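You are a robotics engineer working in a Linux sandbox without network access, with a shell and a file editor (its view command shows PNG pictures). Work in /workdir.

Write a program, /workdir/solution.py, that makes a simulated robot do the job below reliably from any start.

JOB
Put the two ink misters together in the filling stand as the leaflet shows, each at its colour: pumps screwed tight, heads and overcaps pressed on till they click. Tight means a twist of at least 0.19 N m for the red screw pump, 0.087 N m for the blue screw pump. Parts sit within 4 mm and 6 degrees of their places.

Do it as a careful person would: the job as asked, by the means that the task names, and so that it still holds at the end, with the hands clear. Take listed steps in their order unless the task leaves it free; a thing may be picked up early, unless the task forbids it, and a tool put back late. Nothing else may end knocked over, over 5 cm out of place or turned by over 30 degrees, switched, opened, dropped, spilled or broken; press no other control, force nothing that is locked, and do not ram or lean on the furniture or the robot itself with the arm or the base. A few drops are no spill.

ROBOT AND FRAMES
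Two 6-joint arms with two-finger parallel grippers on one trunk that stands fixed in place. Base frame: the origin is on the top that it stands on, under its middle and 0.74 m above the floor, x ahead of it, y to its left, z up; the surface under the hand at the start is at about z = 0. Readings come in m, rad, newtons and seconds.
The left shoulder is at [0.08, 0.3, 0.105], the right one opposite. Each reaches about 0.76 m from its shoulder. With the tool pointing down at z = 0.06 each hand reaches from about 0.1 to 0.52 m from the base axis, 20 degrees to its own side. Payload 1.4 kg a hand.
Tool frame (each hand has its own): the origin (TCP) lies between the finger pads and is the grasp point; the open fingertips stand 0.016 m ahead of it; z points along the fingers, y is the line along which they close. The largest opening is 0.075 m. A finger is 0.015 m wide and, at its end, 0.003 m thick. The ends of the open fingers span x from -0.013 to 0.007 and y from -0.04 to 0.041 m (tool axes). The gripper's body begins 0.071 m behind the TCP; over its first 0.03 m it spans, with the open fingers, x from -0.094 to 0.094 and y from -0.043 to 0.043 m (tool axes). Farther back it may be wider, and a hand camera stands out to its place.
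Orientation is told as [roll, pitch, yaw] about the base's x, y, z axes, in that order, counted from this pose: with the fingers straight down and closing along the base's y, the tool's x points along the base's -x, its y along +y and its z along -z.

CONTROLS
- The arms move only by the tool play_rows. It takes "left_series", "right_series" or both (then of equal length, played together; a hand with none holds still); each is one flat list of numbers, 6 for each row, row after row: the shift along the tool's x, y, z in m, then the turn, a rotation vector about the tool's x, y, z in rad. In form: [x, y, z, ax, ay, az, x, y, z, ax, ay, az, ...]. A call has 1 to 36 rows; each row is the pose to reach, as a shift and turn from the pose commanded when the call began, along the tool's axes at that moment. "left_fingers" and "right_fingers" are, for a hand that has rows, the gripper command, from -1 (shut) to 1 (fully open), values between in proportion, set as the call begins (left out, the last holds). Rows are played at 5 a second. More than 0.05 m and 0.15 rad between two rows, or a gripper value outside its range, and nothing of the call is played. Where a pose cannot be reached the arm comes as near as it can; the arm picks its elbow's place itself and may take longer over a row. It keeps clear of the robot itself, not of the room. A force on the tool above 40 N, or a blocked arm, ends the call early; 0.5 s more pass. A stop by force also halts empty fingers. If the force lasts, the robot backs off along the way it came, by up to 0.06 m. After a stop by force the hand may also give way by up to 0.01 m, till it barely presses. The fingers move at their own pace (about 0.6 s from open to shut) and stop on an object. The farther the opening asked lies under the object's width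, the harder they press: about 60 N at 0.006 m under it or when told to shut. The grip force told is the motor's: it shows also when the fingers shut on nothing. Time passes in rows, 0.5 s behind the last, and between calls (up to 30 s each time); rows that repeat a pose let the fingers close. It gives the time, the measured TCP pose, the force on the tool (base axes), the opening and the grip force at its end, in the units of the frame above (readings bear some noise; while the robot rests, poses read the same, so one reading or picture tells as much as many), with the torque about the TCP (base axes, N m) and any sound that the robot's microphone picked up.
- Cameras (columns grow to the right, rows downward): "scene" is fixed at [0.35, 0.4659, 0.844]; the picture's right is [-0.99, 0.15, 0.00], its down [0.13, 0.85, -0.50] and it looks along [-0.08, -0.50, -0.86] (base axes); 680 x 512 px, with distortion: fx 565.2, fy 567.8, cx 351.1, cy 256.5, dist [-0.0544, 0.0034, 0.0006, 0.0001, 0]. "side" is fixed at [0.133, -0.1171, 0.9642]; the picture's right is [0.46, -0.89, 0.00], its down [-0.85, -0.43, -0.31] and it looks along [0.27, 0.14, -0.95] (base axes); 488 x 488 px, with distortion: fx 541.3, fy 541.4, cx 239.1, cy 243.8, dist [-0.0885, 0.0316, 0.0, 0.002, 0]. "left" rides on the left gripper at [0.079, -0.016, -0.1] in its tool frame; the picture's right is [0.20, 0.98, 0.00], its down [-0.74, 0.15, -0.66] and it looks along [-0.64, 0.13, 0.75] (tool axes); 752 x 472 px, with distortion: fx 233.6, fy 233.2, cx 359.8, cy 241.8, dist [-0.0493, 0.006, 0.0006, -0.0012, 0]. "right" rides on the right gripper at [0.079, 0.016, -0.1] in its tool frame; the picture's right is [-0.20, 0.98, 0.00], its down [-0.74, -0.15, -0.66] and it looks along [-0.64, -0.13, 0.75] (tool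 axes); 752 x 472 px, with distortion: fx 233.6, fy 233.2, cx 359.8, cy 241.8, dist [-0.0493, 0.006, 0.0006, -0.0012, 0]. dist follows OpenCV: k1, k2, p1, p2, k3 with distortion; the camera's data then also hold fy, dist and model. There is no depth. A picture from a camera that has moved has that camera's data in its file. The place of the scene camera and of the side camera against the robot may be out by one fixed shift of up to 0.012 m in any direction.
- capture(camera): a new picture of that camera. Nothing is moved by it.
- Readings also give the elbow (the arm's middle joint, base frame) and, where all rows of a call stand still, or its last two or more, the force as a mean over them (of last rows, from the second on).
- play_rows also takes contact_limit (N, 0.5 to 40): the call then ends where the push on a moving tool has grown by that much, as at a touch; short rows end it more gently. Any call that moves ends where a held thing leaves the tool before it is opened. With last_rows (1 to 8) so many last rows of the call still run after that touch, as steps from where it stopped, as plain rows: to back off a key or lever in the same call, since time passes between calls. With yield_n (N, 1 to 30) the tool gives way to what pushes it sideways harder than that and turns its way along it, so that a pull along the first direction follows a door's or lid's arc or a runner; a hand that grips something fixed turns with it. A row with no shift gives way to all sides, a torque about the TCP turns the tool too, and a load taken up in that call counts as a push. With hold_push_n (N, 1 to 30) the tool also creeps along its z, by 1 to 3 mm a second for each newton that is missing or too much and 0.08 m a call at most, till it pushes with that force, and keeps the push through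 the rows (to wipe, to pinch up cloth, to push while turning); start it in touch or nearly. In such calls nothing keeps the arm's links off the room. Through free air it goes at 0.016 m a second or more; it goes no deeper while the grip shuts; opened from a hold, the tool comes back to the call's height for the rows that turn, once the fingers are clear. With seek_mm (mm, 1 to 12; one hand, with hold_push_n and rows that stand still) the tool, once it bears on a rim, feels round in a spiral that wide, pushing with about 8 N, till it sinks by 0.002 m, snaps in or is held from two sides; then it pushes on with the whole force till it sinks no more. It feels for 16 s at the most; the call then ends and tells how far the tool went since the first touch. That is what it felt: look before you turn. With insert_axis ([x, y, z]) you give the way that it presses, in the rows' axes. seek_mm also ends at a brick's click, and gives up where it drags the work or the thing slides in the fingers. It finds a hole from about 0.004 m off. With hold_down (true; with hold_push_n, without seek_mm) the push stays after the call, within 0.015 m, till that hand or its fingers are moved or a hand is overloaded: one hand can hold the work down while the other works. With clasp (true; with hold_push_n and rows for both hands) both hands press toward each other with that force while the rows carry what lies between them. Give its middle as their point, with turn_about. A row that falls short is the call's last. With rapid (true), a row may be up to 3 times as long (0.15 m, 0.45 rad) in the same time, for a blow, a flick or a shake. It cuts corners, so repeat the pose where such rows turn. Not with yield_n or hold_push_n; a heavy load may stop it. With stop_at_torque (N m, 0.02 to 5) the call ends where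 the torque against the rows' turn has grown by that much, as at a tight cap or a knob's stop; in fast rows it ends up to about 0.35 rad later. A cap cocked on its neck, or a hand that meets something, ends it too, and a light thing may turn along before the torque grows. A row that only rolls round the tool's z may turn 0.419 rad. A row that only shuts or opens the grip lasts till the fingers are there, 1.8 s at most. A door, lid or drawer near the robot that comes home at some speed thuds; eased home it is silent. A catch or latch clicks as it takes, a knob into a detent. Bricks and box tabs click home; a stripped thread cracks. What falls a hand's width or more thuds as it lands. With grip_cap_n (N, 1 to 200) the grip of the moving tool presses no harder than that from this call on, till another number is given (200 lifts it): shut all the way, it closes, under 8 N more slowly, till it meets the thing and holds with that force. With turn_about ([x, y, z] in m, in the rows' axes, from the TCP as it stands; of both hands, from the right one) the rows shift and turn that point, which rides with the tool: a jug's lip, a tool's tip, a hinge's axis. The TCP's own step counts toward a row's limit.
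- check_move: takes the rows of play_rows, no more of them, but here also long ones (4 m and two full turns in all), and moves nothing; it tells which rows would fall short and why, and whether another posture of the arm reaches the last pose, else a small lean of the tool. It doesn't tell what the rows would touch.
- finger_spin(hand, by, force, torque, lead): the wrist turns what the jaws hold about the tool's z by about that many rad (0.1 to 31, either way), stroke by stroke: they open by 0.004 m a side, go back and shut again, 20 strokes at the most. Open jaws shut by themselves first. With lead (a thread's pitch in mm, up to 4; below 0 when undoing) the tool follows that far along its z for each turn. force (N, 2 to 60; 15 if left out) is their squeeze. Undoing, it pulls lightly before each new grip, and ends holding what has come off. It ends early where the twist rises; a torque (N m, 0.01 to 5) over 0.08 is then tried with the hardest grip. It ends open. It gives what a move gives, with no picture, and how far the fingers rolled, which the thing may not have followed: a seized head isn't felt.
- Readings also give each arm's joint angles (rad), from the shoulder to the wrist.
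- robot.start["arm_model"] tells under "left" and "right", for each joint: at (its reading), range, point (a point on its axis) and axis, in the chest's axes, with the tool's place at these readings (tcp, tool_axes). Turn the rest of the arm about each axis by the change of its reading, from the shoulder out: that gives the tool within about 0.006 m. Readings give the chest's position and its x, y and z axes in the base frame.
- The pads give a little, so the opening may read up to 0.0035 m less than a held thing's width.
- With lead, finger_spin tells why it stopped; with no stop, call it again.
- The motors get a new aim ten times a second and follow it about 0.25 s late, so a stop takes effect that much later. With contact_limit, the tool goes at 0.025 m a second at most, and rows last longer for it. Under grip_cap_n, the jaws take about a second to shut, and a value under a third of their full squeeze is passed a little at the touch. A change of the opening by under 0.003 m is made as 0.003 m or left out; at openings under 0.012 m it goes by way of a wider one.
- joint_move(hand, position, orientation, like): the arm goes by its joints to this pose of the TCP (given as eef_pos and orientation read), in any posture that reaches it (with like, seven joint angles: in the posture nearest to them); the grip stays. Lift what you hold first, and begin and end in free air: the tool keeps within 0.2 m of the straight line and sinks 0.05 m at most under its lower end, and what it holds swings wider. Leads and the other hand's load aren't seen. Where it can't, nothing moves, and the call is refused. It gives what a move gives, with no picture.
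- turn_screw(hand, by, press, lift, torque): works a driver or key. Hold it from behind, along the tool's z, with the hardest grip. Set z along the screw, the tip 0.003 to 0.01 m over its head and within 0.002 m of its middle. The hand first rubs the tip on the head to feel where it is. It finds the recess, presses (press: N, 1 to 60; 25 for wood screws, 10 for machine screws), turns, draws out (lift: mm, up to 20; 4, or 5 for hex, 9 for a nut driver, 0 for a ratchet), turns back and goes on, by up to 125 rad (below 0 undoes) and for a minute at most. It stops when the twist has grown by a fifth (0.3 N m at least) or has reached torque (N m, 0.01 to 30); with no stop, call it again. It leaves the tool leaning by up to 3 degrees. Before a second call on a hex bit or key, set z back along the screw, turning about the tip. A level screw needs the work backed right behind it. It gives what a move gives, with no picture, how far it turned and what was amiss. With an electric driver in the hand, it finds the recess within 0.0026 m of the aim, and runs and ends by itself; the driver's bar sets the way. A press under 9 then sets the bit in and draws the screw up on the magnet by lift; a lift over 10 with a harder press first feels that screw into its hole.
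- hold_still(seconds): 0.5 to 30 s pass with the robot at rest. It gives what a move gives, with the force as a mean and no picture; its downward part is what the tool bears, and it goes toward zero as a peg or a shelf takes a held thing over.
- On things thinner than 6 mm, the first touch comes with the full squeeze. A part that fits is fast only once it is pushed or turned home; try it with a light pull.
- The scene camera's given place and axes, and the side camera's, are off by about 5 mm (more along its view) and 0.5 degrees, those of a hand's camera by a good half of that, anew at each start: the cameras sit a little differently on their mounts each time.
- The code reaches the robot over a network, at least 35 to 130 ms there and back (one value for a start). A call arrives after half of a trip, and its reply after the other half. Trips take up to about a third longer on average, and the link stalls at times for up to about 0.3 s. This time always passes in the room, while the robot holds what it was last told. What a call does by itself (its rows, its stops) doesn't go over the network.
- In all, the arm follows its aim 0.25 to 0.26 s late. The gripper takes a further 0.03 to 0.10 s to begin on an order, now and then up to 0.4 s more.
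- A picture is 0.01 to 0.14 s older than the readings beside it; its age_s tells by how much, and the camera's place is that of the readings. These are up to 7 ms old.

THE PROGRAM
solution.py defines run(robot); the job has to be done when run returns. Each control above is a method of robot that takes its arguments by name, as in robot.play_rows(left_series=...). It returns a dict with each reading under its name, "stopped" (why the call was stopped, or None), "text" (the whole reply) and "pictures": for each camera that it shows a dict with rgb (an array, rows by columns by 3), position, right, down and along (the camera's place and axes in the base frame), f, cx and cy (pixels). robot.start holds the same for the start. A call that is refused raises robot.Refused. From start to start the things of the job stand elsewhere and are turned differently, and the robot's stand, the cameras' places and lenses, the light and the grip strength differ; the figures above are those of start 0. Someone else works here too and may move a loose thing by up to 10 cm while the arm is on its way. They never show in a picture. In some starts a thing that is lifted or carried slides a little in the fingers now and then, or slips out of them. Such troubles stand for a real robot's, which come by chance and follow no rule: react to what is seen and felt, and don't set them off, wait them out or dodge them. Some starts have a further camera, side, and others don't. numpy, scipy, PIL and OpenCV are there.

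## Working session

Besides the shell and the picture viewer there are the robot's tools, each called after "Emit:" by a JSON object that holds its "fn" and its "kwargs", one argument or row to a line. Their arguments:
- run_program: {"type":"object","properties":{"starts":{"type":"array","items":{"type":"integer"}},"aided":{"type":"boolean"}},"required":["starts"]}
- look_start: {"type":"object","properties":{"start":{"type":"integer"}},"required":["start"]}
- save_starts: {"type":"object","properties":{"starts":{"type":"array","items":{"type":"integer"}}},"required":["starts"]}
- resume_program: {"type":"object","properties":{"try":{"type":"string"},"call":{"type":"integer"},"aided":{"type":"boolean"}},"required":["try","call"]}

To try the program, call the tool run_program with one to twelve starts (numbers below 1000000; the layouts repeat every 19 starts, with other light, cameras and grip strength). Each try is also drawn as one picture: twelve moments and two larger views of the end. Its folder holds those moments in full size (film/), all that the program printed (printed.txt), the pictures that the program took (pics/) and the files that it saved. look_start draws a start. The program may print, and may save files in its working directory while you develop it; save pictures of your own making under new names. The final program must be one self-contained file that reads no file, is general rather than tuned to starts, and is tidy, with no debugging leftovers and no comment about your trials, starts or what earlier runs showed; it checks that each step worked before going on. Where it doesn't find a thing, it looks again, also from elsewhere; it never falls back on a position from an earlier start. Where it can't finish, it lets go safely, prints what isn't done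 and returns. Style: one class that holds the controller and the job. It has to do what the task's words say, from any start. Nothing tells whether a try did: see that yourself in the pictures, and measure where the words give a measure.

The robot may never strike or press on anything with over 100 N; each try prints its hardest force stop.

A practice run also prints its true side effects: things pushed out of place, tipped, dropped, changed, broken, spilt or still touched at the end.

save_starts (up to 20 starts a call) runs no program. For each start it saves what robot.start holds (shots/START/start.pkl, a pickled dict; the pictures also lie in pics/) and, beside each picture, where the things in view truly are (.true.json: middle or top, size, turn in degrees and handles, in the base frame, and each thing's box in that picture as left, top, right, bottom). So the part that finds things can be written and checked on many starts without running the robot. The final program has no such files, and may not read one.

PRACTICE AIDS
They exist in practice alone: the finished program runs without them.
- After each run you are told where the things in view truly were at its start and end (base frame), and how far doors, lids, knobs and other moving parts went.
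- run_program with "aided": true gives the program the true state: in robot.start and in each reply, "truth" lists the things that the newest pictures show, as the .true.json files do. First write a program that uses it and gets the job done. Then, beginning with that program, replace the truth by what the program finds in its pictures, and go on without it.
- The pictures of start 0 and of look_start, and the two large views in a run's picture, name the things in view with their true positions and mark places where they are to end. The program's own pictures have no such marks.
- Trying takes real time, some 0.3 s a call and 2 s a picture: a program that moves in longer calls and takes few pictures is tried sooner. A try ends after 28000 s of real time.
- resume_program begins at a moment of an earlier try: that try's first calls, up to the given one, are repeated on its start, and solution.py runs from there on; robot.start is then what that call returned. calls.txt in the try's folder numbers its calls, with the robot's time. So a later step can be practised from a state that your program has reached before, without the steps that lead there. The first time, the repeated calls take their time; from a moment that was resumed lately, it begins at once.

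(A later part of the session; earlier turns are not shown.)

View /workdir/view/all_111_start107.png

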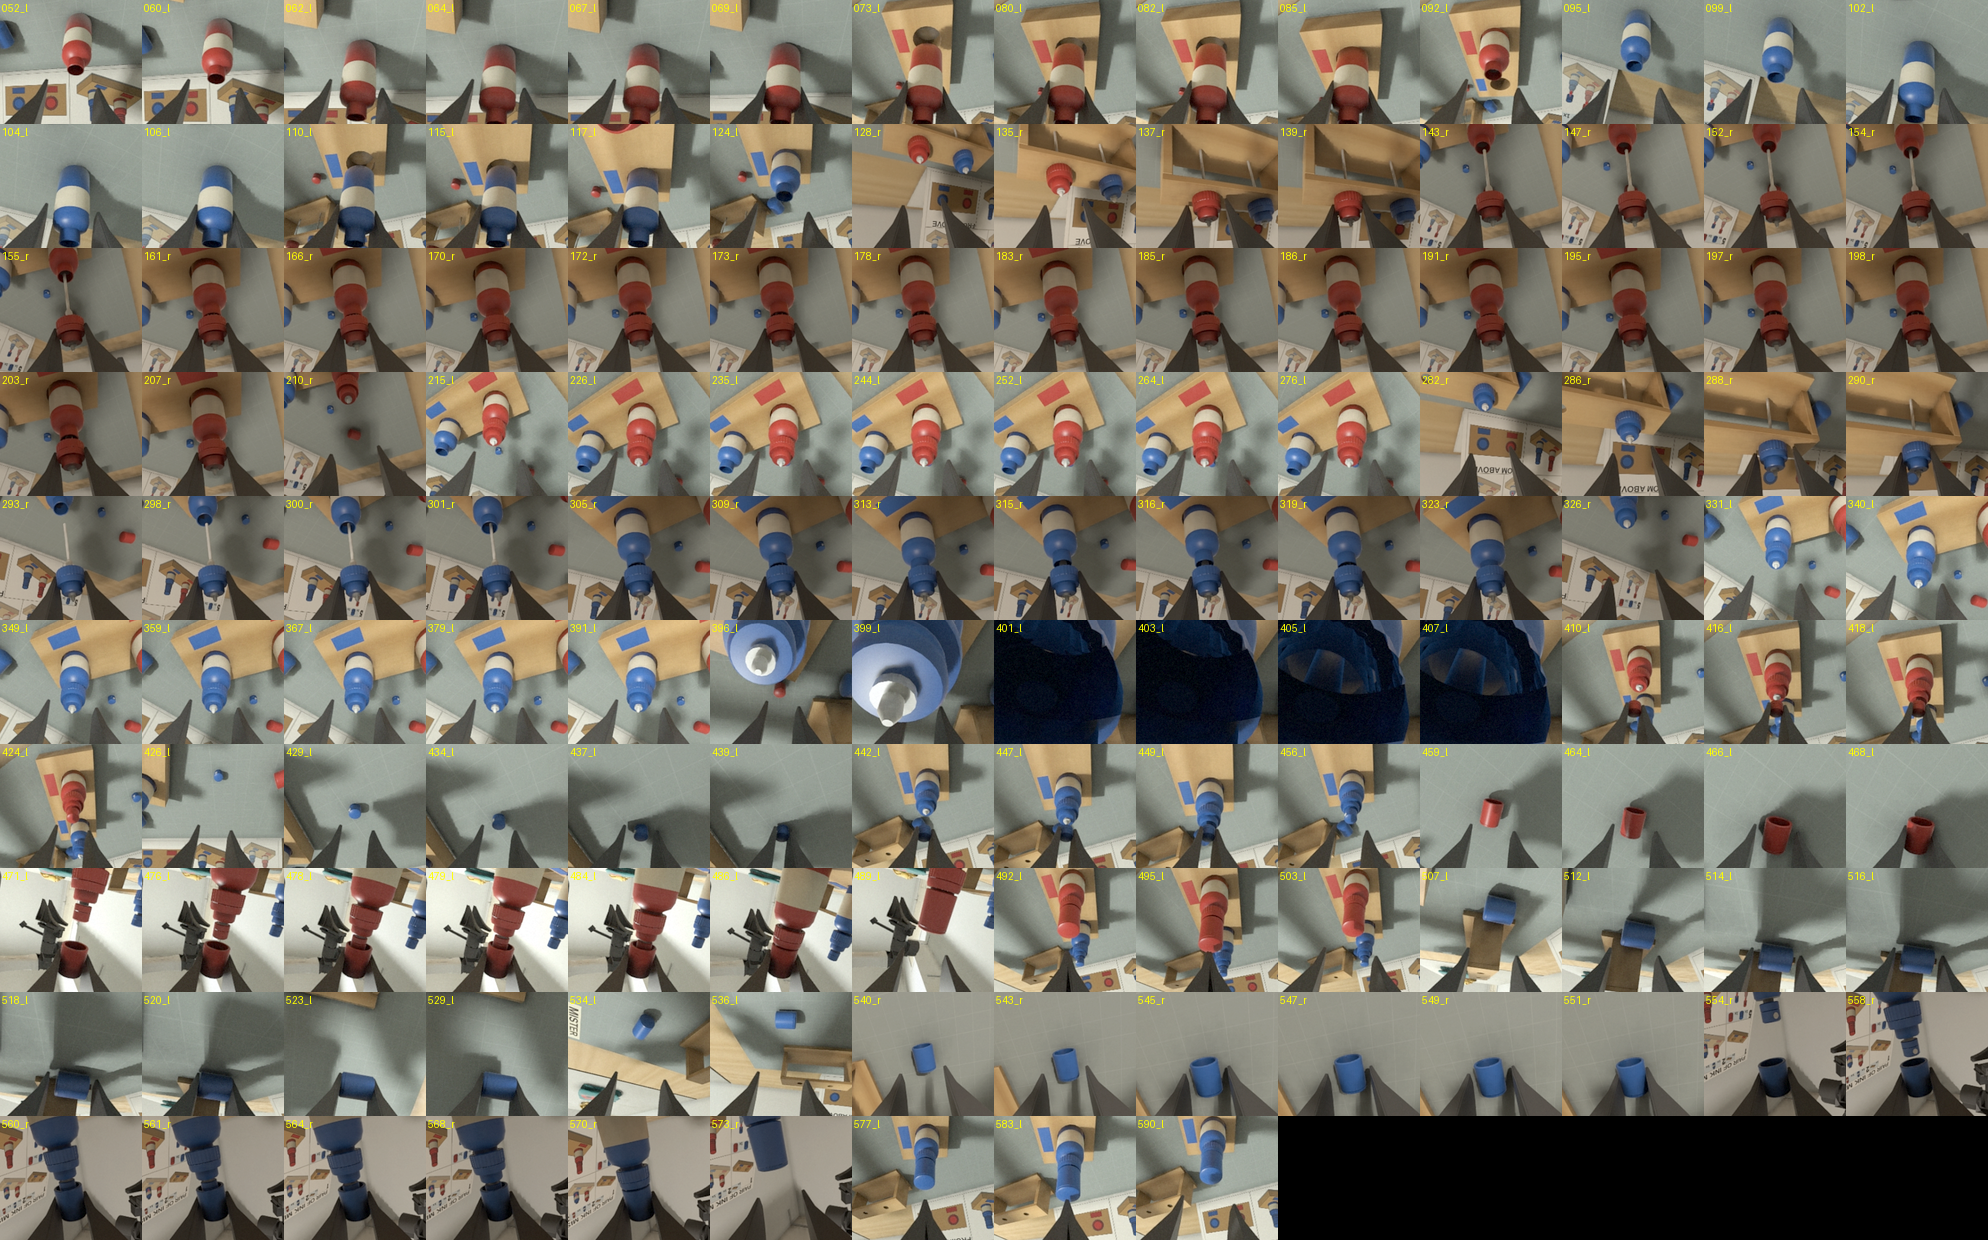

